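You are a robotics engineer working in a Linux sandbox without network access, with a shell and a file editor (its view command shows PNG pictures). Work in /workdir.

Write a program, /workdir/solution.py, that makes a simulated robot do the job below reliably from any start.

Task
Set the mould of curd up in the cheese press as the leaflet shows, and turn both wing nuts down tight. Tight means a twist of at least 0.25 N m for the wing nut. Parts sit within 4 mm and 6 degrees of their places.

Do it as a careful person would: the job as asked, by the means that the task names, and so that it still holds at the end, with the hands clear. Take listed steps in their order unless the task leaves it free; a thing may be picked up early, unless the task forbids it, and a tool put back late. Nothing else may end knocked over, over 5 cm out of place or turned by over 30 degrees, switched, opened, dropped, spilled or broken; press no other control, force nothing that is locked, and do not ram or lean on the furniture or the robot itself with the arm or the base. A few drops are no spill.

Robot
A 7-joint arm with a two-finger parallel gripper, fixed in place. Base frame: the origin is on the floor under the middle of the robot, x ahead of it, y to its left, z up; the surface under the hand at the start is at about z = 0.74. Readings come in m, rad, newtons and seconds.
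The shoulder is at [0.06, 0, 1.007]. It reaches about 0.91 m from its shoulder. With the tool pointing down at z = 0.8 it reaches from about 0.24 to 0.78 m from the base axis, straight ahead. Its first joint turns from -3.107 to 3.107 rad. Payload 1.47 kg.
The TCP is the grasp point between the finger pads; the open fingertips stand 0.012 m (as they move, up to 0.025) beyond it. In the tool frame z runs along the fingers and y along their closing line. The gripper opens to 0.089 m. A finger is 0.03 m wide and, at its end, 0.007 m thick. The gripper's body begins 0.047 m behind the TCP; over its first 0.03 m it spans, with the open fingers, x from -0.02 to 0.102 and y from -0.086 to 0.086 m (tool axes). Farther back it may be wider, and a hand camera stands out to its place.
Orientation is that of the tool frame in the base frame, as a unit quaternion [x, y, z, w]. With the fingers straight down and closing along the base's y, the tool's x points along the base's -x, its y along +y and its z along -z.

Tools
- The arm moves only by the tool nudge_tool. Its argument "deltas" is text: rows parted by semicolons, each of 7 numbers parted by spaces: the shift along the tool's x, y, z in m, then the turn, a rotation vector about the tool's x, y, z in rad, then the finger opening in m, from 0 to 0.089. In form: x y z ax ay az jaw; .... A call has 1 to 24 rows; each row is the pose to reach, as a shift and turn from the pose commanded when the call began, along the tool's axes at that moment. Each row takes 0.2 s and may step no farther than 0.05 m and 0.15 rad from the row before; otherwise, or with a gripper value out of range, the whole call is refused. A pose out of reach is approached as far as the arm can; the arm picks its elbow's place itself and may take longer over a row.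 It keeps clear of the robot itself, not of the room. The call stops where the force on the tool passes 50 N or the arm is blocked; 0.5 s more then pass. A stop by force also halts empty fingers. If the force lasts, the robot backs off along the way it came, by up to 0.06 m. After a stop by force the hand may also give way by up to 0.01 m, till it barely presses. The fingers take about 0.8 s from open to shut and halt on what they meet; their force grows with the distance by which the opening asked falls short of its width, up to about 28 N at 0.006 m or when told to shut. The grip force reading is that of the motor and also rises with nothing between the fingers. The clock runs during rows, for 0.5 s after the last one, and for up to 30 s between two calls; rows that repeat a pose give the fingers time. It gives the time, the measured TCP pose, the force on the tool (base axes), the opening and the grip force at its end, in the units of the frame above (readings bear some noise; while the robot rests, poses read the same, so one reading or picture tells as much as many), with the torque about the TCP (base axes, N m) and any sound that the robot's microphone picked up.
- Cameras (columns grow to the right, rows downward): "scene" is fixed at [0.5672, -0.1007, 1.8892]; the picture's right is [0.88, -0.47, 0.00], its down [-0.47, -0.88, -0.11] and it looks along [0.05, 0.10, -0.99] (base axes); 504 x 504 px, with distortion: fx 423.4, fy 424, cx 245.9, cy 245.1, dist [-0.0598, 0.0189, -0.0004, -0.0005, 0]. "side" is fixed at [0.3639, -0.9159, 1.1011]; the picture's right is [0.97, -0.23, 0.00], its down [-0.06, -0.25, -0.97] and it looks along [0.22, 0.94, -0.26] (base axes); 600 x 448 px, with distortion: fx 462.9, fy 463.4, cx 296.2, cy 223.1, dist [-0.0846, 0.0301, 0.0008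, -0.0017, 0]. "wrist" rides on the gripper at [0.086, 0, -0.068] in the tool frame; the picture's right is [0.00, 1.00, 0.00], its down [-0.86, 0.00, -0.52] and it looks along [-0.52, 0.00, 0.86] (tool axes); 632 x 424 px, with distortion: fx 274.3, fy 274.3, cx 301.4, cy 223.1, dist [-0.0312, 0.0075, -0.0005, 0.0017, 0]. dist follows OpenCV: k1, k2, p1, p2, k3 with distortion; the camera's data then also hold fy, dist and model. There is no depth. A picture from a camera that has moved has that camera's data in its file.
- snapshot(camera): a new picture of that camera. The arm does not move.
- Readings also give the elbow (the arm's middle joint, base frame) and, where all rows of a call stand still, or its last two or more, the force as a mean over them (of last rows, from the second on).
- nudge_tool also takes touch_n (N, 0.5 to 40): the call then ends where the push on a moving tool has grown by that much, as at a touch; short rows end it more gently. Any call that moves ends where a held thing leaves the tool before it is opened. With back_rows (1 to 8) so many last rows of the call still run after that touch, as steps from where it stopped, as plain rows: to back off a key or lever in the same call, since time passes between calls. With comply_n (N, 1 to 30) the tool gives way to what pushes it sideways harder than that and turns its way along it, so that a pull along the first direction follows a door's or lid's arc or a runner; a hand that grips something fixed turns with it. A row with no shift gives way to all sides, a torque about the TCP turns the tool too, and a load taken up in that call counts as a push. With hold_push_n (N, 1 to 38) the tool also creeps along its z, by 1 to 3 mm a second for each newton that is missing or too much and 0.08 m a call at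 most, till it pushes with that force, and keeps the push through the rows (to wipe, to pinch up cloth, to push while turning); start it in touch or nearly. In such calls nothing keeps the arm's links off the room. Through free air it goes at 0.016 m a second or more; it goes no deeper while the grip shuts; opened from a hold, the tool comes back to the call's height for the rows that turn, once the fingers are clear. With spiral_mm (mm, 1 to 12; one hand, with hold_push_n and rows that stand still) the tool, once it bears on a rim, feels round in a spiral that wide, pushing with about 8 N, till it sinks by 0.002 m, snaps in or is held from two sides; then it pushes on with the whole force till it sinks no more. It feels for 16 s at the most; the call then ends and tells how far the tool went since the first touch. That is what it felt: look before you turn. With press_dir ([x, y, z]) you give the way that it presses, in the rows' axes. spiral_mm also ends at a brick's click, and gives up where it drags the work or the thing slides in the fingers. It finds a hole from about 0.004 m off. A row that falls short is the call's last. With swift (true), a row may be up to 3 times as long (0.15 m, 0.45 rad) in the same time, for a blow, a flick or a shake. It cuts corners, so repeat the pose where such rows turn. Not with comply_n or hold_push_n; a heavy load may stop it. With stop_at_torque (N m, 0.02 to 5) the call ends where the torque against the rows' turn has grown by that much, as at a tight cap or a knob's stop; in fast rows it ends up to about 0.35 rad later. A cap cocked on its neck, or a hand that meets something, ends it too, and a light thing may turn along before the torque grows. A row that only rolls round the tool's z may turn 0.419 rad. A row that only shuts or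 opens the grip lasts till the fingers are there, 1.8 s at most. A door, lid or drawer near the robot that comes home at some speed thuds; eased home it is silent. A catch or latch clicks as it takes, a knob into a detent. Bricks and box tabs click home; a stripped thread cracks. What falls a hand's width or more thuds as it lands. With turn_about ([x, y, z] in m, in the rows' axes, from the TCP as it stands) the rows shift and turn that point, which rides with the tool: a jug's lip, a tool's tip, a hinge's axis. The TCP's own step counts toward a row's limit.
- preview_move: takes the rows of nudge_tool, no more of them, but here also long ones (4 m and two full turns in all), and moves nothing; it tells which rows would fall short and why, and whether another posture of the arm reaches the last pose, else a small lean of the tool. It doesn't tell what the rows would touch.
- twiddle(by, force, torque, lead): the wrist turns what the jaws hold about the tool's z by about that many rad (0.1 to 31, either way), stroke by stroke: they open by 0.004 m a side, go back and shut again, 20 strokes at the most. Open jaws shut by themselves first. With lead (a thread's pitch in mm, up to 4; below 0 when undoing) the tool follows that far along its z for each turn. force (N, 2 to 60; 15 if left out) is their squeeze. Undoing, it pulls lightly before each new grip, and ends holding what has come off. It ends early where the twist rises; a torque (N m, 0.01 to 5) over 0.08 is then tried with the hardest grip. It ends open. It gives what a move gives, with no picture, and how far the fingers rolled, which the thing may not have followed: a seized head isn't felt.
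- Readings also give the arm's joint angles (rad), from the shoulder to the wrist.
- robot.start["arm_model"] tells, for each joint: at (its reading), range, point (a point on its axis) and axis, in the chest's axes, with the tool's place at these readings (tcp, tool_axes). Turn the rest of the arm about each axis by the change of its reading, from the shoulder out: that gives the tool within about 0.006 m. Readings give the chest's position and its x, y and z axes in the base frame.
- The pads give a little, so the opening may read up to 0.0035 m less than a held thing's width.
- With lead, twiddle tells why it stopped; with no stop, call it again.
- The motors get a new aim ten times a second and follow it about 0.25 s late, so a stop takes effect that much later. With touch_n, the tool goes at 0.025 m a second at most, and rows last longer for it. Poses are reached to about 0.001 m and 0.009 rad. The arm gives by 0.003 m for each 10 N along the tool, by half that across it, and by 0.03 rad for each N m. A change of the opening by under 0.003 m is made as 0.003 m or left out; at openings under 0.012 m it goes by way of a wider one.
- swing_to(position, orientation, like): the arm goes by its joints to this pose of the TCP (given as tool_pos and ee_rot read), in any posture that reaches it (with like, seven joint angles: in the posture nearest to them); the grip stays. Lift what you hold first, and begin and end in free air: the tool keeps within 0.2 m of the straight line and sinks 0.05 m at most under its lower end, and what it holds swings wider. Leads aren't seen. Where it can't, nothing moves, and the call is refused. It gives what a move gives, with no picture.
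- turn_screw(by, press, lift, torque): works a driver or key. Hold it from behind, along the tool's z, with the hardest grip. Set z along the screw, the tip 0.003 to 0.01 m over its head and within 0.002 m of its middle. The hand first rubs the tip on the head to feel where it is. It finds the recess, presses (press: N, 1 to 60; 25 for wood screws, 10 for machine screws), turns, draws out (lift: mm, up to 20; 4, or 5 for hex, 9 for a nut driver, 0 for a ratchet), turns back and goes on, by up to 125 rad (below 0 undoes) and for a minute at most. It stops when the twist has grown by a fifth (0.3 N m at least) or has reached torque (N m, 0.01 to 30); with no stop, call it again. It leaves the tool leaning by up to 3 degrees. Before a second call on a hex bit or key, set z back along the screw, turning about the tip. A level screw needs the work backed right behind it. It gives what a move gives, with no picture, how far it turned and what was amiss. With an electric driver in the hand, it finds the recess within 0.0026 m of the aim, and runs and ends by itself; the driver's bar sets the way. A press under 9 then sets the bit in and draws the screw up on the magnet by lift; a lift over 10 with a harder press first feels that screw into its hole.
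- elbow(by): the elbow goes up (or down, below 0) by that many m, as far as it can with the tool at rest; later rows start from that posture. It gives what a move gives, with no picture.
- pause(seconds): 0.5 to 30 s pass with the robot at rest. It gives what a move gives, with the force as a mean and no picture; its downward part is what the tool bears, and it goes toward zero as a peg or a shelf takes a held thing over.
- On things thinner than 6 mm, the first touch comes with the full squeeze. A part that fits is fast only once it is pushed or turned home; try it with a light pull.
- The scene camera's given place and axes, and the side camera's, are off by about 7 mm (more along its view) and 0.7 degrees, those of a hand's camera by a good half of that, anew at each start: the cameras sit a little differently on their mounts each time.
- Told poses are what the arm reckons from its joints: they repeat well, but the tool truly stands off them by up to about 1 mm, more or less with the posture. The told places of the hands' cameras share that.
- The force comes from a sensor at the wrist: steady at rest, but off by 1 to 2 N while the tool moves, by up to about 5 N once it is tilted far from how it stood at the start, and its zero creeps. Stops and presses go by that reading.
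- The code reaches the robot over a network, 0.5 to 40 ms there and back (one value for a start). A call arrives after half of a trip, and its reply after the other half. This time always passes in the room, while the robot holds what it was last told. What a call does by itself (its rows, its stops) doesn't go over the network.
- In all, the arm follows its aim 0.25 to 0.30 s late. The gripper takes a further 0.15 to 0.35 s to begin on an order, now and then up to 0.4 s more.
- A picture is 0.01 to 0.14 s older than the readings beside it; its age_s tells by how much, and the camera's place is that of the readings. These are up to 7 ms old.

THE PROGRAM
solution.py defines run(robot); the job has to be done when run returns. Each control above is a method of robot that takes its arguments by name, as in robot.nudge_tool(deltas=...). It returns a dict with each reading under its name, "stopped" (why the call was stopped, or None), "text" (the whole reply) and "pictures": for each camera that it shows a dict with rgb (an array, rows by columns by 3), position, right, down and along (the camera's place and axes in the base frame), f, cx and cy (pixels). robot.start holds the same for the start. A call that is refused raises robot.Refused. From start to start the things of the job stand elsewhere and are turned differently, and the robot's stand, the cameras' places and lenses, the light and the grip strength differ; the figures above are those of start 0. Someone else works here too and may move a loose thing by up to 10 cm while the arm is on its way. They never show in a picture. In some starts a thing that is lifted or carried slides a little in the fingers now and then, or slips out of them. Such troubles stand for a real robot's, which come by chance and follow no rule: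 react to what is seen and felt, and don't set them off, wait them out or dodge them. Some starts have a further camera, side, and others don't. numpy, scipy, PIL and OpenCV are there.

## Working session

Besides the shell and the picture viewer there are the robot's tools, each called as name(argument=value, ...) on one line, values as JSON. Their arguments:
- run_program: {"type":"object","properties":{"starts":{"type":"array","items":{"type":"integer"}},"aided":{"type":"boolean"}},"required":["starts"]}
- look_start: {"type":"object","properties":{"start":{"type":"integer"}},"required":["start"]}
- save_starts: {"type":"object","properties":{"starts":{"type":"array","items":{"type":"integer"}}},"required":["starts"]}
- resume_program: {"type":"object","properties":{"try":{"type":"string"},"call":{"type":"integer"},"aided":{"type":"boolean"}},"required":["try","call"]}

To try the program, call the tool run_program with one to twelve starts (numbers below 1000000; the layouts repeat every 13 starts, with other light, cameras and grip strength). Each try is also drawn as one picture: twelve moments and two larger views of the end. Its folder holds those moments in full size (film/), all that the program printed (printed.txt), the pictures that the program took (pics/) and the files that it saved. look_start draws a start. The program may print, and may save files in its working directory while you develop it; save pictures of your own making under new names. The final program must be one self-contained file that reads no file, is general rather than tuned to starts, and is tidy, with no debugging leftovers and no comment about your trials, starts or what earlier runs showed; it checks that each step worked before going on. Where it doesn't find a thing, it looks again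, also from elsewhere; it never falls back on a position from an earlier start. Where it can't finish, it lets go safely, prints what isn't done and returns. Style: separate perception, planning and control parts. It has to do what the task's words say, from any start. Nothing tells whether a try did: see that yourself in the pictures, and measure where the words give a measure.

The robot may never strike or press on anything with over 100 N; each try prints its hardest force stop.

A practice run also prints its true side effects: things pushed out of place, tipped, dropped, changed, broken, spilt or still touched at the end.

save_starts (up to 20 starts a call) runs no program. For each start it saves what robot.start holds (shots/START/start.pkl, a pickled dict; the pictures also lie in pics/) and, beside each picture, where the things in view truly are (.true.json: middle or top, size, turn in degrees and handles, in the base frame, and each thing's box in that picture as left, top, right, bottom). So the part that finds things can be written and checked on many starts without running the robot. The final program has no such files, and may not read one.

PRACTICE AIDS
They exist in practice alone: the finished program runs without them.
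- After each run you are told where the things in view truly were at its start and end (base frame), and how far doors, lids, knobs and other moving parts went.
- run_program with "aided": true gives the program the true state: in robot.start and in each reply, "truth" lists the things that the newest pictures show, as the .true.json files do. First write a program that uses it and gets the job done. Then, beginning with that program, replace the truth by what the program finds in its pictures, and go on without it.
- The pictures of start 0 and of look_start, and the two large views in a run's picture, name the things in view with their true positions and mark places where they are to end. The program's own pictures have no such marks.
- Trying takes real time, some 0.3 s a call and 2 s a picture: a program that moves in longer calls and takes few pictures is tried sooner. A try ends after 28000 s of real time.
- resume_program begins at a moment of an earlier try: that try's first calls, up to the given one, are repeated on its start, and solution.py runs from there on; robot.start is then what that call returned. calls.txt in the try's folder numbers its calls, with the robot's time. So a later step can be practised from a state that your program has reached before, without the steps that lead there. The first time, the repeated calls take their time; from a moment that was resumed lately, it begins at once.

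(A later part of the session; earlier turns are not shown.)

```bash
cd /workdir/dev; cat src/36_scene.py src/35_eye.py
```

```text
class Scene:
    """The things that have been seen, and where they are."""
    SURE = 0.55         # the share of a thing's edges that has to be seen to find it
    LIKELY = 0.35       # and to confirm it where it is expected
    CLEARLY = 0.15      # by how much it has to be greater to show that a thing has shifted
    NEAR = (8, 5, 3, 2)

    def __init__(self, eye, table):
        self.eye, self.table = eye, table
        self.press = None
        self.loose, self.seated = [], []
        self.last_seen = {}     # for each shape, the place at which one was last lost sight of
        self.footing = []       # points of the table on which something has been seen to stand

    def things(self, but=None):
        return [thing for thing in (self.press, *self.seated, *self.loose) if thing not in (but, None)]

    def stock(self, shape):
        return [thing for thing in self.loose if thing.shape is shape]

    def forget(self, thing):
        """Notes that it is no longer known how and just where a thing lies."""
        self.loose = [other for other in self.loose if other is not thing]
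        self.seated = [other for other in self.seated if other is not thing]
        self.last_seen[thing.shape] = thing.middle

    def on_table(self, place):
        hull = cv2.convexHull(np.float32(self.footing))
        return cv2.pointPolygonTest(hull, (float(place[0]), float(place[1])), False) >= 0

    def ground(self, place):
        """The height of the top on which a loose thing would stand there."""
        foot = np.array([[place[0], place[1], self.table + MM]])
        tops = {BOARD: BOARD.height, PRESS: PLATE_TOP}
        return self.table + max([tops[thing.shape] for thing in self.things()
                                 if thing.shape in tops and thing.distance(foot)[0] < 0], default=0)

    def _credible(self, shape, fits):
        """The fits that are sure and lie in no known thing, the best first."""
        return [fit for fit in sorted(fits, key=lambda fit: -fit.evidence)
                if fit.share >= self.SURE and not any(map(Thing(shape, fit.pose).overlaps, self.things()))]

    def standing(self, shape, pictures, centre, radius):
        """The fits of such things that stand level in free places within the radius."""
        small = shape.radius < BOARD.radius / 2
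        fits = []
        for top in (0, BOARD.height, PLATE_TOP) if small else (0,):
            middle = np.array([centre[0], centre[1], self.table + top])
            fits += self.eye.search(shape, pictures, middle, radius, self.things())
        return self._credible(shape, [fit for fit in fits
                                      if abs(self.ground(fit.pose[:3, 3]) - fit.pose[2, 3]) < MM])

    def lying(self, shape, picture, centre, radius):
        """The fits of such things that lie in any way, on the table or on other things."""
        look, spacing, spots = FALLEN.get(shape, shape), 0.08, []
        skins = np.vstack([thing.skin for thing in self.things() if thing.shape is not LEAFLET])
        span = np.arange(-int(radius / spacing), int(radius / spacing) + 1) * spacing
        for x, y in product(centre[0] + span, centre[1] + span):
            heights = skins[np.abs(skins[:, :2] - [x, y]).max(axis=1) < spacing / 2, 2] - self.table
            spots += [np.array([x, y, self.table + 0.004 + 0.03 * level])
                      for level in {0, *np.rint(heights / 0.03)}]
        return self._credible(shape, [self.eye.measure_fallen(look, rough, [picture], self.things(), 3)
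                                      for rough in self.eye.propose_fallen(look, picture, spots, spacing)[:40]])

    def discover(self, shape, pictures, centre, radius, most):
        """Adds standing things of the shape, as far as they are seen, till there are so many."""
        if len(self.stock(shape)) >= most:
            return
        for fit in self.standing(shape, pictures, centre, radius):
            thing = Thing(shape, fit.pose)
            if shape is LEAFLET and not self._faces_robot(thing, pictures):
                continue
            if len(self.stock(shape)) < most and not any(map(thing.overlaps, self.loose)):
                self.loose.append(thing)
                self.footing.append(thing.place[:2])

    def _faces_robot(self, leaflet, pictures):
        white = self.eye.paleness(leaflet.skin[::20], pictures) > 0.5
        return white and leaflet.pose[:2, 1] @ unit(leaflet.place[:2]) > 0.3

    def suspects(self, shape, picture, centre):
        """The places where one picture seems to show one more such thing, the likeliest first."""
        fits = self.standing(shape, [picture], centre, 0.2) + self.lying(shape, picture, centre, 0.2)
        places = []
        for fit in sorted(fits, key=lambda fit: -fit.share * fit.evidence):
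            place = apply(fit.pose, shape.middle)
            if all(length(place - other) > 0.03 for other in places):
                places.append(place)
        return places

    def _borne_out(self, thing, pictures):
        """Whether a thing rests on something and shows in more than one picture."""
        gap = min(thing.skin[:, 2].min() - self.table, *(other.distance(thing.skin).min() for other in self.things()))
        shares = [self.eye.measure(thing.look, thing.pose, [picture], self.things(), reaches=(2,)).share
                  for picture in pictures]
        return abs(gap) < 0.005 and sorted(shares)[-2] > (self.LIKELY + self.SURE) / 2

    def examine(self, shape, pictures, place):
        """Adds and gives the thing at a place, if close pictures from several sides bear it out."""
        look, others = FALLEN.get(shape, shape), self.things()
        fits = [self.eye.measure_fallen(look, fit.pose, pictures, others, 3)
                for picture in pictures for fit in self.lying(shape, picture, place, 0)[:3]]
        if fits:
            fits.append(self.eye.measure_fallen(look, best_of(fits).pose, pictures, others, 25))
        finds = [(fit.share, Thing(shape, fit.pose)) for fit in self.standing(shape, pictures, place, 0.04)[:1]]
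        for fit in self._credible(shape, fits)[:1]:
            thing = Thing(shape, fit.pose, fallen=True)
            finds.append((fit.share - np.interp(thing.lean, (0.1, 0.2, 0.7), (0.3, 0.06, 0)), thing))
        for _, thing in sorted(finds, key=lambda find: -find[0]):
            if self._borne_out(thing, pictures):
                self.loose.append(thing)
                return thing
        return None

    def in_view(self, thing, picture):
        return self.eye.exposed(thing, picture, self.things(but=thing)) > 0.7

    def refresh(self, picture):
        """Measures the loose things in view anew, and follows those that have been moved."""
        for thing in [thing for thing in self.loose if thing.shape is not LEAFLET and not thing.fallen]:
            if self.in_view(thing, picture) and not self.confirm(thing, [picture], self.SURE):
                self.loose.remove(thing)
                elsewhere = self.standing(thing.shape, [picture], thing.place, 0.13)
                thing.pose = elsewhere[0].pose if elsewhere else thing.pose
                self.loose.append(thing)

    def confirm(self, thing, pictures, least=LIKELY):
        """Measures a thing where it is expected. Tells whether it is there."""
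        fit = best_of(self.eye.measure(thing.look, thing.pose, pictures, self.things(but=thing), reaches=reaches)
                      for reaches in (self.NEAR, self.NEAR[-2:]))
        if fit.share >= least:
            thing.pose = fit.pose
        return fit.share >= least

    def confirm_press(self, picture, held=()):
        """Measures the press anew. Tells whether it is still there or close by."""
        old, others = self.press.pose, [*self.things(but=self.press), *held]
        still = self.eye.measure(PRESS, old, [picture], others, (0.5 * MM, 0.5 * MM, 0, 0, 0, 0.002), (2, 2))
        shifted = self.eye.measure(PRESS, old, [picture], others, reaches=(12, *self.NEAR))
        if shifted.share > max(still.share + self.CLEARLY, self.SURE):
            self._move_press(shifted.pose)
            return True
        if still.share >= self.LIKELY:
            self._move_press(moved(still.pose, (old - still.pose)[:3, 3] / 2))
        return still.share >= 0.8 * self.LIKELY

    def follow_press(self, pictures, held=()):
        """Looks for the press all round its last place. Tells whether it was found."""
        others = [*self.loose, *held]
        fits = self.eye.search(PRESS, pictures, self.press.place, 0.15, others)
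        fit = best_of([self.eye.measure(PRESS, self.press.pose, pictures, others), *fits])
        if fit.share >= self.LIKELY:
            self._move_press(fit.pose)
        return fit.share >= self.LIKELY

    def _move_press(self, new):
        """What is seated in the press goes along with it."""
        change = new @ inverse(self.press.pose)
        for thing in (self.press, *self.seated):
            thing.pose = change @ thing.pose

    def follow_turn(self, thing, picture):
        """Measures how a thing is turned about its upright axis. Tells whether it was seen."""
        fit = best_of(self.eye.measure(thing.shape, pose(thing.place, yaw * UP), [picture])
                      for yaw in np.arange(0, thing.shape.period, 0.2))
        if fit.share >= self.LIKELY:
            thing.pose = pose(thing.place, yaw_of(fit.pose) * UP)
        return fit.share >= self.LIKELY

    def follow_slide(self, load, picture):
        """Corrects the pose of the held thing if it has clearly slid in the fingers."""
        still = self.eye.in_hand(load, picture, 0, (2, 2))
        slid = best_of(self.eye.in_hand(load, picture, slide * MM, self.NEAR) for slide in (0, 4, 8, 12))
        if slid.share > max(1.8 * still.share, self.LIKELY + 0.1):
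            load.pose = slid.pose


@dataclass(eq=False)
class Thing:
    shape: Shape
    pose: np.ndarray
    fallen: bool = False        # it does not stand level on the table, the board or the press

    @property
    def place(self):
        return self.pose[:3, 3]

    @property
    def middle(self):
        return apply(self.pose, self.shape.middle)

    @property
    def lean(self):
        return self.shape.lean(self.pose[2, 2])

    @property
    def look(self):
        return FALLEN.get(self.shape, self.shape) if self.fallen else self.shape

    @property
    def skin(self):
        return apply(self.pose, self.shape.skin)

    def distance(self, points):
        return self.shape.distance(apply(inverse(self.pose), points))

    def overlaps(self, other):
        """Whether the two would have to stand in one another."""
        apart = length(self.middle - other.middle)
        if apart > self.shape.size + other.shape.size:
            return False
        twin = self.shape is other.shape and apart < 0.012
        return twin or (other.distance(self.skin + 3 * MM * UP) < -MM).mean() > 0.05


@dataclass
class Fit:
    """How well a model lies on the pictures."""
    pose: np.ndarray
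    agrees: np.ndarray          # for each sample of its edges in view, whether it was seen there

    @property
    def share(self):
        return self.agrees.sum() / max(len(self.agrees), 40)

    @property
    def evidence(self):
        return (self.agrees - 0.4).sum()


@dataclass
class Sight:
    """A model in a picture. Given the unknowns, where() gives its pose in the camera's frame."""
    picture: Picture
    shape: Shape
    where: object
    screens: list = ()          # things, in the camera's frame, that may stand before it

    def match(self, unknowns, reach):
        to_camera = self.where(unknowns)
        edges = self.shape.edges(inverse(to_camera)[:3, 3])
        seen = self.picture.shows(apply(to_camera, edges[:, :3]),
                                  [Thing(self.shape, to_camera), *self.screens])
        return EdgeMatch(self.picture, edges[seen], to_camera, reach) if seen.sum() > 7 else None


def adjust(sights, spread, reaches, start=None):
    """The unknowns that lay the models on the pictures' edges, and which samples then agree.

    Each unknown is expected within its spread of zero. The search narrows through the reaches.
    """
    spread = np.asarray(spread, float)
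    unknowns = np.zeros(len(spread)) if start is None else np.array(start, float)
    free = np.flatnonzero(spread)
    probes = 1e-6 * np.eye(len(spread))[free]
    for reach in reaches:
        pairs = [(sight, match) for sight in sights if (match := sight.match(unknowns, reach))]
        if not pairs:
            return unknowns, np.zeros(1, bool)

        def misses(values):
            return np.concatenate([match.misses(sight.where(values)) for sight, match in pairs])

        trust = np.concatenate([match.weight for _, match in pairs])
        miss = misses(unknowns)
        slopes = np.array([misses(unknowns + probe) - miss for probe in probes]).T * 1e6
        step = np.zeros(len(free))
        for _ in range(5):
            weight = trust ** 2 / (1 + ((miss + slopes @ step) / (0.25 * reach)) ** 2)
            pull = spread[free] ** -2.0
            step = -np.linalg.solve((slopes.T * weight) @ slopes + np.diag(pull),
                                    (slopes.T * weight) @ miss + pull * unknowns[free])
        unknowns[free] += step
    return unknowns, np.concatenate([match.agrees(sight.where(unknowns)) for sight, match in pairs])


class Eye:
    """Finds and measures things in the wrist camera's pictures."""
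    LEVEL = (0.01, 0.01, 0, 0, 0, 0.2)          # how far a thing on a level top may be off a rough pose
    FREE = (0.01, 0.01, 0.008, 0.2, 0.2, 0.2)   # and one that may lie in any way

    def __init__(self):
        self.correction = np.eye(4)     # the true camera in the frame of the told one

    def camera(self, picture):
        return picture.told @ self.correction

    def _screens(self, picture, things):
        back = inverse(self.camera(picture))
        things = [*things, Thing(finger_shape(picture.gap), picture.tool)]
        return [Thing(thing.shape, back @ thing.pose) for thing in things]

    def exposed(self, thing, picture, others):
        """The share of a thing's upper half that the picture should show."""
        points = thing.skin[thing.skin[:, 2] >= thing.middle[2]][::3]
        return picture.shows(apply(inverse(self.camera(picture)), points), self._screens(picture, others)).mean()

    def measure(self, shape, rough, pictures, others=(), spread=LEVEL, reaches=(5, 3, 2)):
        """The fit of a thing near a rough pose."""
        def sight(picture):
            back = inverse(self.camera(picture))
            return Sight(picture, shape, lambda x: back @ moved(rough, x[:3], x[3:]),
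                         self._screens(picture, others))

        change, agrees = adjust([sight(picture) for picture in pictures], spread, reaches)
        return Fit(moved(rough, change[:3], change[3:]), agrees)

    def measure_fallen(self, shape, rough, pictures, others, restarts):
        """The best fit in all six ways, from a rough pose and from so many more around it."""
        chance = np.random.default_rng(0)
        fits = [self.measure(shape, rough, pictures, others, self.FREE, (6, 4, 3, 2))]
        for _ in range(restarts):
            best = best_of(fits).pose
            turn = [*chance.normal(0, 0.08, 2), chance.normal(0, 0.15 if shape.period else 2)]
            jolt = pose(shape.middle + chance.normal(0, [0.002, 0.002, 0.004]), turn) @ pose(-shape.middle)
            deeper = chance.normal(0, 0.015) * (best - self.camera(pictures[0]))[:3, 3]
            fits.append(self.measure(shape, moved(best @ jolt, deeper), pictures, others, self.FREE, (6, 4, 3, 2)))
        return best_of(fits)

    def in_hand(self, load, picture, slide, reaches):
        """The fit, in the tool's frame, of a held thing that may have slid down by about so much."""
        tool = inverse(self.camera(picture)) @ picture.tool
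        pads = pose((0, 0, finger_reach(picture.gap) - 0.008))
        rough = moved(load.pose, -slide * picture.tool[2, :3])

        def slid(change):
            return pads @ pose(change[:3], change[3:]) @ inverse(pads) @ rough

        sight = Sight(picture, load.shape, lambda x: tool @ slid(x), self._screens(picture, ()))
        change, agrees = adjust([sight], reaches[0] * np.array([1, 0.2, 1, 2, 15, 2]) * 1e-4, reaches)
        return Fit(slid(change), agrees)

    def align_on_fingers(self, pictures):
        """Finds roughly where the camera sits on the hand from the open fingers."""
        sights = [self._finger_sight(picture) for picture in pictures]
        tries = [adjust(sights, [0.01] * 3 + [0] * 3, (16, 10, 5, 3, 2), [x, y, 0, 0, 0, 0])
                 for x, y in product((-0.005, 0, 0.005), repeat=2)]
        self.correction = self.correction @ pose(max(tries, key=lambda found: found[1].mean())[0][:3])

    def _finger_sight(self, picture):
        tool = inverse(self.camera(picture)) @ picture.tool
        return Sight(picture, finger_shape(picture.gap), lambda x: inverse(pose(x[:3], x[3:6])) @ tool)

    def calibrate(self, press, pictures):
        """Finds the camera's mount and fits the press together, from pictures taken all round it."""
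        def sight(picture):
            back = inverse(self.camera(picture))
            return Sight(picture, PRESS,
                         lambda x: inverse(pose(x[:3], x[3:6])) @ back @ moved(press, x[6:9], x[9] * UP),
                         self._screens(picture, ()))

        sights = [*map(sight, pictures), *map(self._finger_sight, pictures)]
        change, agrees = adjust(sights, [0.003] * 3 + [0.01] * 3 + [0.01] * 3 + [0.1], (7, 5, 3, 2, 2))
        self.correction = self.correction @ pose(change[:3], change[3:6])
        return Fit(moved(press, change[6:9], change[9] * UP), agrees)

    def paleness(self, points, pictures):
        """The share of those points in view that look white or light grey."""
        pale = []
        for picture in pictures:
            pixels = picture.project(apply(inverse(self.camera(picture)), points))
            colours = picture.colours(pixels[None])[0][picture.holds(pixels)]
            pale += list(colours.min(axis=1) > np.maximum(0.75 * colours.max(axis=1), 70))
        return sum(pale) / max(len(pale), 1)

    def _slopes(self, picture, grid, z, tint):
        """How a tint falls along x and y, softly capped, in the picture laid on a level plane."""
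        points = apply(inverse(self.camera(picture)), grid + z * UP)
        pixels = picture.project(points)
        colours = picture.colours(pixels)
        plain = cv2.GaussianBlur(colours @ np.float32(tint), (0, 0), 0.8)
        light = cv2.GaussianBlur(colours.mean(axis=2), (0, 0), 2) + 40
        along_y, along_x = np.gradient(-plain)
        scale = (picture.holds(pixels) & (points[..., 2] > 0.02)) / (np.hypot(along_x, along_y) + 0.05 * light)
        return np.float32(along_x * scale), np.float32(along_y * scale)

    def propose(self, shape, picture, centre, radius, count):
        """Level poses around the centre, at its height, where the shape's outline fits best."""
        cell = float(np.clip(shape.radius / 25, 1.0 * MM, 5 * MM))
        margin = int(shape.radius / cell) + 2
        span = np.arange(-int(radius / cell) - margin, int(radius / cell) + margin + 1) * cell
        grid = np.stack([*np.meshgrid(span, span), np.zeros((len(span),) * 2)], axis=-1) + centre
        outline = np.vstack(shape.outline)
        outline = outline[::max(1, len(outline) // 45)]
        planes = [(round(row[2], 4), tuple(row[9:])) for row in outline]
        slopes = {plane: self._slopes(picture, grid, *plane) for plane in set(planes)}

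        size = len(span) - 2 * margin
        best, best_yaw = np.full((size, size), -np.inf, np.float32), np.zeros((size, size))
        for yaw in np.arange(0, shape.period or 1e-3, 1.6 * cell / shape.radius):
            turn = pose(turn=yaw * UP)
            cells = np.rint(apply(turn, outline[:, :3])[:, :2] / cell).astype(int) + margin
            score = np.zeros((size, size), np.float32)
            for (x, y), out, plane in zip(cells, apply(turn, outline[:, 6:9]), planes):
                for slope, share in zip(slopes[plane], out):
                    cv2.scaleAdd(slope[y:y + size, x:x + size], share, score, score)
            best_yaw[score > best] = yaw
            np.maximum(best, score, out=best)

        poses = []
        for _ in range(count):
            y, x = np.unravel_index(best.argmax(), best.shape)
            if best[y, x] < 0.15 * len(outline):
                break
            poses.append(pose(grid[y + margin, x + margin], best_yaw[y, x] * UP))
            cv2.circle(best, (int(x), int(y)), 6, -1.0, -1)
        return poses

    def search(self, shape, pictures, centre, radius, others=(), count=4):
        """The fits of such a thing that may stand level within the radius."""
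        return [self.measure(shape, rough, pictures, others) for picture in pictures
                for rough in self.propose(shape, picture, centre, radius, count)]

    def propose_fallen(self, shape, picture, spots, spacing):
        """Rough poses of a thing that has fallen near one of the spots of a grid, the best first."""
        back, cell = inverse(self.camera(picture)), max(2.5 * MM, shape.radius / 20)
        grain = picture.grain(0.5 * cell / MM)
        span = spaced(-spacing / 2, spacing / 2, cell)
        offsets = np.array(list(product(span, span, [0])))
        found = []
        for tilts, spot in product(shape.rests, spots):
            rest = pose(turn=np.array([*tilts, 0]) * DEG) @ pose(-shape.middle)
            middle = spot - apply(rest, shape.skin)[:, 2].min() * UP
            centre = picture.project(apply(back, middle))
            if not picture.holds(centre):
                continue
            shifts, tries = picture.project(apply(back, middle + offsets)) - centre, []
            for yaw in np.arange(0, 2 * np.pi, 2.2 * cell / max(shape.radius, 0.02)):
                rough = pose(middle, yaw * UP) @ rest
                eye = inverse(back @ rough)[:3, 3]
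                edges = shape.edges(eye)[::2]
                pixels, _, normal = picture.trace(edges[~shape.hides(edges[:, :3], eye)], back @ rough)
                if len(pixels) > 11:
                    wanted = (normal @ [1, 1j]) ** 2
                    seen = cv2.remap(grain, np.float32(shifts[:, None] + pixels), None, cv2.INTER_LINEAR)
                    scores = (seen[..., 0] @ wanted.real + seen[..., 1] @ wanted.imag) / len(pixels)
                    tries.append((scores.max(), moved(rough, offsets[scores.argmax()])))
            found += sorted(tries, key=lambda pair: -pair[0])[:3]
        return [rough for _, rough in sorted(found, key=lambda pair: -pair[0])]


def best_of(fits):
    return max(fits, key=lambda fit: fit.evidence)
```

```bash
cd /workdir/dev; cat src/30_perception.py src/40_planning.py src/41_paths.py
```

```text
# ======================================================================================
# Perception
# ======================================================================================

class Picture:
    """A picture, with its lens and the pose that the robot told for its camera."""

    def __init__(self, data, tool=None, gap=0.0):
        self.rgb = cv2.GaussianBlur(np.asarray(data["rgb"], np.float32), (0, 0), 0.7)
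        self.focal = np.array([data["f"], data.get("fy", data["f"])])
        self.centre = np.array([data["cx"], data["cy"]])
        self.distortion = np.array(data.get("dist", np.zeros(5)), float)
        axes = np.column_stack([data["right"], data["down"], data["along"]])
        self.told = pose(data["position"], Rotation.from_matrix(axes).as_rotvec())
        self.tool, self.gap = tool, gap

    def project(self, points):
        """The pixels of points that are given in the camera's frame."""
        depth = np.maximum(points[..., 2], MM)
        x, y = np.clip(points[..., 0] / depth, -3, 3), np.clip(points[..., 1] / depth, -3, 3)
        k1, k2, p1, p2, k3 = self.distortion
        r2 = x * x + y * y
        radial = 1 + r2 * (k1 + r2 * (k2 + r2 * k3))
        bent = np.stack([x * radial + 2 * p1 * x * y + p2 * (r2 + 2 * x * x),
                         y * radial + 2 * p2 * x * y + p1 * (r2 + 2 * y * y)], axis=-1)
        return bent * self.focal + self.centre

    def trace(self, edges, to_camera):
        """The pixels of a model's edges, and their tangents and outward normals in the picture."""
        pixels, ahead, outside = (self.project(apply(to_camera, edges[:, :3] + 0.2 * MM * way))
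                                  for way in (0, edges[:, 3:6], edges[:, 6:9]))
        tangent = unit(ahead - pixels)
        normal = tangent[:, ::-1] * [1, -1]
        normal[((outside - pixels) * normal).sum(axis=1) < 0] *= -1
        return pixels, tangent, normal

    def holds(self, pixels):
        return np.all((pixels > 3) & (pixels < np.array(self.rgb.shape[1::-1]) - 4), axis=-1)

    def shows(self, points, screens):
        """Which points are in view and behind none of the screens, all in the camera's frame."""
        seen = (points[:, 2] > 0.02) & self.holds(self.project(points))
        for screen in screens:
            back = inverse(screen.pose)
            seen[seen] = ~screen.shape.hides(apply(back, points[seen]), back[:3, 3])
        return seen

    def colours(self, pixels):
        return cv2.remap(self.rgb, pixels.astype(np.float32), None, cv2.INTER_LINEAR,
                         borderMode=cv2.BORDER_REPLICATE)

    def grain(self, blur):
        """The way in which the colour changes at each pixel, as a vector at twice its angle."""
        along_y, along_x = np.gradient(self.rgb, axis=(0, 1))
        change = along_x + 1j * along_y
        light = cv2.GaussianBlur(self.rgb.mean(axis=2), (0, 0), 2) + 40
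        doubled = (change ** 2).sum(axis=2) / ((np.abs(change) ** 2).sum(axis=2) + (0.06 * light) ** 2)
        return cv2.GaussianBlur(np.float32(np.dstack([doubled.real, doubled.imag])), (0, 0), blur)


class EdgeMatch:
    """The picture's edges that lie next to a model's edges, within so many pixels."""
    LEAST_CONTRAST = 0.022
    AMPLE_CONTRAST = 0.12
    MOST_SKEW = 0.8

    def __init__(self, picture, edges, to_camera, reach):
        self.picture, self.points = picture, edges[:, :3]
        pixels, tangent, normal = picture.trace(edges, to_camera)

        steps = np.arange(-reach - 1, reach + 1.01, 0.5)
        scan = pixels[:, None] + steps[:, None] * normal[:, None]
        profile = np.mean([picture.colours(scan + side * tangent[:, None])
                           for side in (-1, 0, 1)], axis=0)
        fall = profile[:, :-2] - profile[:, 2:]
        tint = edges[:, None, 9:]
        contrast = np.where(tint.any(axis=2), (fall * tint).sum(axis=2), 0.6 * length(fall))
        contrast /= profile.mean(axis=(1, 2))[:, None] + 40

        before, here, after = contrast[:, :-2], contrast[:, 1:-1], contrast[:, 2:]
        steps = steps[2:-2]
        peak = (here >= before) & (here > after) & (here > self.LEAST_CONTRAST)
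        merit = peak * np.tanh(here / self.AMPLE_CONTRAST) * np.exp(-0.7 * (steps / reach) ** 2)
        best = np.arange(len(pixels)), merit.argmax(axis=1)
        bend = np.minimum(before[best] - 2 * here[best] + after[best], -1e-9)
        offset = steps[best[1]] + np.clip(0.25 * (before[best] - after[best]) / bend, -0.5, 0.5)

        self.weight = peak[best] * np.sqrt(np.tanh(np.abs(here[best]) / self.AMPLE_CONTRAST))
        self.tangent, self.normal, self.found = tangent, normal, pixels + offset[:, None] * normal

    def misses(self, to_camera):
        pixels = self.picture.project(apply(to_camera, self.points))
        return ((pixels - self.found) * self.normal).sum(axis=1)

    def agrees(self, to_camera):
        """Which samples lie on an edge of the picture that runs their way."""
        ways = np.stack([self.tangent, self.normal])
        along, across = length(self.picture.colours(self.found + ways) - self.picture.colours(self.found - ways))
        return (self.weight > 0) & (np.abs(self.misses(to_camera)) < 1.0) & (along < self.MOST_SKEW * across)


# ======================================================================================
# Planning
# ======================================================================================

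FINGERS_DOWN = np.diag([1.0, -1.0, -1.0, 1.0])


def tool_pose(place, azimuth, tilt=0.0):
    """The camera stands toward the azimuth; with a tilt the fingers point that way too."""
    return pose(place, azimuth * UP) @ pose(turn=(0, -tilt, 0)) @ FINGERS_DOWN


class Reach:
    """What the arm reaches, and where its wrist and forearm then are, with the elbow up."""
    GIRTH = 0.05
    LEAST_SPARE = 0.004
    MOST_ROLL = 2.4

    def __init__(self, start):
        model = start["arm_model"]
        points, axes = np.array(model["point"]), np.array(model["axis"])
        self.shoulder = start["chest position"] + points[1] @ np.array(start["chest axes"])
        self.upper_arm = length(points[3] - points[1])
        self.forearm = length(points[5] - points[3])
        self.kink = np.arccos(abs(unit(points[5] - points[3]) @ axes[4]))
        self.hand = (model["tcp"] - points[5]) @ axes[6]
        self.crank = length(cross(model["tcp"] - points[5], axes[6]))

    def bearing(self, place):
        return np.arctan2(place[1] - self.shoulder[1], place[0] - self.shoulder[0])

    def place(self, bearing, radius, z):
        return np.array([*self.shoulder[:2], z]) + radius * heading(bearing)

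    def attitude(self, tool):
        """The tool's lean, as a level rotation vector, and its roll away from the arm's line."""
        axis = cross(-UP, tool[:3, 2])
        lean = unit(axis) * np.arctan2(length(axis), -tool[2, 2])
        return lean, wrap(yaw_of(pose(turn=-lean) @ tool) - self.bearing(tool[:3, 3]))

    def blend(self, start, end, shares):
        """Poses on the straight way to the end; the wrist rolls the way that its joint allows."""
        (lean, roll), (end_lean, end_roll) = self.attitude(start), self.attitude(end)
        azimuth = roll + self.bearing(start[:3, 3])
        swing = end_roll + self.bearing(end[:3, 3]) - azimuth
        return [pose(start[:3, 3] + share * (end - start)[:3, 3], lean + share * (end_lean - lean))
                @ tool_pose((0, 0, 0), azimuth + share * swing) for share in shares]

    def through(self, start, waypoints, stride, turn):
        """Poses through the waypoints that are at most a stride and a turn apart."""
        tools = []
        for first, last in zip([start, *waypoints], waypoints):
            (lean, roll), (end_lean, end_roll) = self.attitude(first), self.attitude(last)
            swing = end_roll + self.bearing(last[:3, 3]) - roll - self.bearing(first[:3, 3])
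            count = max(length((last - first)[:3, 3]) / stride, (abs(swing) + length(end_lean - lean)) / turn)
            tools += self.blend(first, last, np.linspace(0, 1, int(count) + 2)[1:])
        return tools

    def wrist(self, tool):
        """The wrist's centre, the axis about which it bends (to the left), and the forearm's way."""
        centre = back = tool[:3, 3] - self.hand * tool[:3, 2]
        for _ in range(3):
            span, ahead = length(centre - self.shoulder), heading(self.bearing(centre))
            fold = (span ** 2 + self.forearm ** 2 - self.upper_arm ** 2) / (2 * span * self.forearm)
            rise = np.arcsin((centre - self.shoulder)[2] / span) - np.arccos(min(fold, 1)) - self.kink
            forearm = np.cos(rise) * ahead + np.sin(rise) * UP
            axis = unit(cross(forearm, tool[:3, 2]))
            axis *= np.sign(cross(ahead, axis)[2])
            centre = back - self.crank * cross(tool[:3, 2], axis)
        return centre, axis, forearm

    def wrist_line(self, tool):
        """Points along the middle of the wrist, of the motor at its side and of the forearm."""
        centre, axis, forearm = self.wrist(tool)
        return np.array([*(tool[:3, 3] - share * self.hand * tool[:3, 2] for share in (0.75, 1)), centre,
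                         *(centre - 0.05 * axis - way * forearm for way in (0, 0.05, 0.1, 0.15))])

    def bend(self, tool):
        """The angle between forearm and hand. Near zero the wrist is apt to wind itself up."""
        _, axis, forearm = self.wrist(tool)
        return np.arctan2(cross(forearm, tool[:3, 2]) @ axis, forearm @ tool[:3, 2])

    def spare(self, tool):
        """By how much the arm could still stretch at this pose."""
        return self.upper_arm + self.forearm - length(self.wrist(tool)[0] - self.shoulder)

    def within(self, tool):
        """The pose, drawn toward the robot as far as is needed to reach it."""
        inward = -2 * MM * heading(self.bearing(tool[:3, 3]))
        while self.spare(tool) < self.LEAST_SPARE and length((tool[:3, 3] - self.shoulder)[:2]) > 0.3:
            tool = moved(tool, inward)
        return tool

    def comfort(self, tool, rise):
        """How easily the arm takes a pose and rises from it; minus infinity if it cannot."""
        roll = abs(self.attitude(tool)[1])
        spare = min(self.spare(tool), self.spare(raised(tool, rise)))
        if roll > self.MOST_ROLL or spare < self.LEAST_SPARE / 2:
            return -np.inf
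        return 0.4 * min(spare / 0.03, 1) + 0.25 * np.clip(self.bend(tool) / 0.35, -1, 1) - 0.06 * roll


class Terrain:
    """A map of the things' heights, in copies that are widened by 0, 1, 2 and more cells."""
    CELL, SIZE = 0.004, 600
    NARROW, WIDE = 3, 5

    def __init__(self, things, floor):
        heights = np.full((self.SIZE, self.SIZE), floor, np.float32)
        for thing in things:
            np.maximum.at(heights, self._cells(thing.skin), thing.skin[:, 2])
        heights = cv2.morphologyEx(heights, cv2.MORPH_CLOSE, np.ones((3, 3)))
        self.maps = np.array([cv2.dilate(heights, cv2.getStructuringElement(cv2.MORPH_ELLIPSE, (size, size)))
                              for size in range(1, 2 * self.WIDE + 2, 2)])

    def _cells(self, points):
        cells = np.clip(np.rint(points[..., :2] / self.CELL).astype(int) + self.SIZE // 2, 0, self.SIZE - 1)
        return cells[..., 0], cells[..., 1]

    def headroom(self, points, margin):
        """How far each point is above all that stands within a margin of so many cells."""
        return points[..., 2] - self.maps[(margin, *self._cells(points))]

    def margin(self, points):
        """By how many cells, up to the narrow margin, each point is clear of the things at its sides."""
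        return sum(self.headroom(points, margin) > 0.01 for margin in range(1, self.NARROW + 1))


class Pilot:
    """Keeps the hand, the wrist and the load off the things."""
    OVERHEAD = 0.022            # how high they pass over a thing
    STRIDE, TURN = 0.025, 0.115
    ROUND_PRESS = [(0.17, 0, 0), (0.16, -0.17, 0), (0, -0.18, 0), (-0.16, -0.17, 0), (-0.17, 0, 0)]

    def __init__(self, reach, scene):
        self.reach, self.scene = reach, scene

    def room(self, tool, gap, things, load=None):
        """The hand's least distance from the table and the things, as a share of what it should keep."""
        points = hand_shape(gap).skin[::3]
        wanted = np.minimum(0.005 + 0.13 * (finger_reach(gap) - points[:, 2]), 0.025)
        joints = self.reach.wrist_line(tool)
        points = np.vstack([apply(tool, points), joints])
        girth = np.append(np.zeros(len(wanted)), [self.reach.GIRTH] * len(joints))
        wanted = np.append(wanted, [0.03] * len(joints))
        least = min(1.0, ((points[:, 2] - girth - self.scene.table) / wanted).min())
        if load:
            carried = apply(tool, load.skin[::2])
            points, girth = np.vstack([points, carried]), np.append(girth, np.zeros(len(carried)))
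            wanted = np.append(wanted, [0.018] * len(carried))
        for thing in things:
            if length(points - thing.middle).min() < thing.shape.size + self.reach.GIRTH + 0.03:
                local = apply(inverse(thing.pose), points)
                near = thing.shape.bounds.distance(local) - girth < wanted
                if near.any():
                    least = min(least, ((thing.shape.distance(local[near]) - girth[near]) / wanted[near]).min())
        return least

    def room_above(self, tool, gap, things, rise):
        """The least room on the way straight down to a pose from so far above it."""
        least = 1.0
        for height in spaced(4 * MM, rise, 0.025):
            if least > 0:
                least = min(least, self.room(raised(tool, height), gap, things))
        return least

    def viewpoint(self, place, z, gap):
        """A free pose, at least so high, from which the camera looks down on a place."""
        bearing = self.reach.bearing(place)
        spot = self.reach.place(bearing, max(length((place - self.reach.shoulder)[:2]) - 0.06, 0.27), z)
        tools = [self.reach.within(tool_pose(spot, bearing, tilt * DEG)) for tilt in (25, 15, 5, -5)]
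        tool = next((tool for tool in tools if self.reach.bend(tool) > 0.3), tools[-1])
        while self.room(tool, gap, self.scene.things()) < 1:
            tool = self.reach.within(raised(tool, 0.02))
        return tool

    def _points(self, tool, gap, load):
        """Points of the load, of the hand and of the wrist's lower side."""
        ball = self.reach.GIRTH * unit(np.array(list(product((-2, -1, 1, 2), (-2, -1, 1, 2), (-2, 0)))))
        wrist = (self.reach.wrist_line(tool)[:, None] + ball).reshape(-1, 3)
        parts = [load.skin] if load else []
        return np.vstack([apply(tool, np.vstack([*parts, hand_shape(gap).skin[::2]])), wrist])

    def clearing(self, tool, gap, load):
        """How far the hand has to rise to bring itself and its load clear of all things."""
        terrain = Terrain(self.scene.things(), self.scene.table)
        return max(self.OVERHEAD - terrain.headroom(self._points(tool, gap, load), 1).min(), 0)

    def _routes(self, start, end, turn_early):
        """Rows of poses to the end, with no regard to their height: straight, and round the press."""
        corners = list(apply(self.scene.press.pose, self.ROUND_PRESS)) if self.scene.press else []
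        detours = [corners[first:last + 1] for last in range(len(corners)) for first in range(last + 1)]
        for detour in [[], *detours, *(detour[::-1] for detour in detours if len(detour) > 1)]:
            ways = np.cumsum(length(np.diff([start[:3, 3], *detour, end[:3, 3]], axis=0)[:, :2]))
            if not detour or ways[-1] < 3.5 * length((end - start)[:2, 3]):
                turns = self.reach.blend(start, end, ways[:-1] / max([MM, *ways[:len(ways) - turn_early]]))
                waypoints = [moved(tool, (corner - tool[:3, 3]) * [1, 1, 0]) for tool, corner in zip(turns, detour)]
                yield [start, *self.reach.through(start, [*waypoints, end], self.STRIDE, self.TURN)]

    def _heights(self, route, terrain, gap, load):
        """The least heights at which a route is clear. Its margins are narrow only near cramped ends."""
        points = np.float32([self._points(tool, gap, load) for tool in route])
        heights = np.array([tool[2, 3] for tool in route])
        widest = np.where(np.arange(points.shape[1]) < (len(load.skin) if load else 0), Terrain.NARROW, Terrain.WIDE)
        ends = [(end[:, :2], terrain.margin(end)) for end in (points[0], points[-1])]
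        needs = []
        for share in (0, 0.33, 0.67, 1):
            between = points[:-1] + share * np.diff(points, axis=0)
            margins = [margin + length(between[..., :2] - end) / 0.025 for end, margin in ends]
            headroom = terrain.headroom(between, np.minimum(np.minimum(*margins), widest).astype(int))
            needs.append(heights[:-1] + share * np.diff(heights) + self.OVERHEAD - headroom.min(axis=1))
        needs = [heights[0], *np.max(needs, axis=0), heights[-1]]
        return np.maximum(needs[:-1], needs[1:])

    def _cost(self, way, load):
        """A way's length. It counts for more where a load would fall far, or into the press."""
        places = np.array([tool[:3, 3] for tool in way])
        weights = np.ones(len(way))
        if load:
            middles = np.array([apply(tool, load.middle) for tool in way])
            fall = np.clip(middles[:, 2] - load.shape.height / 2 - self.scene.table, 0, 0.15)
            middles[:, 2] = self.scene.table
            weights += fall / np.where(self.scene.press.distance(middles) < 0.02, 0.006, 0.05)
        return length(np.diff(places, axis=0)) @ (weights[:-1] + weights[1:]) / 2

    def path(self, start, end, gap, load=None):
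        """Waypoints of the best clear way to the end, if there is one.

        A load is carried low. The empty hand stays above any part that may stand where it is not expected.
        """
        things, ways = self.scene.things(), []
        terrain = Terrain(things, self.scene.table + (0 if load else MOULD.height))
        for route in self._routes(start, end, turn_early=load is not None):
            least = self._heights(route, terrain, gap, load)
            level = np.minimum(np.maximum.accumulate(least), np.maximum.accumulate(least[::-1])[::-1])
            apart = self.STRIDE * np.abs(np.subtract.outer(*[np.arange(len(route))] * 2))
            for heights, slope in ((least, 4), (level, 4)) if load else ((level, 1),):
                heights = (heights - slope * apart).max(axis=1)
                ways.append([start, *(raised(tool, z - tool[2, 3]) for tool, z in zip(route, heights)), end])
        cramped = min(0.35, *(self.room(tool, gap, things, load) - 0.05 for tool in (start, end)))
        for way in sorted(ways, key=lambda way: self._cost(way, load)):
            way = [self.reach.within(tool) for before, tool in zip(way, way[1:]) if not alike(before, tool, 1e-4, 1e-3)]
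            if all(self.room(tool, gap, things, load) > cramped for tool in self.reach.through(start, way, 0.015, 0.1)):
                return way or [end]
        return None
```

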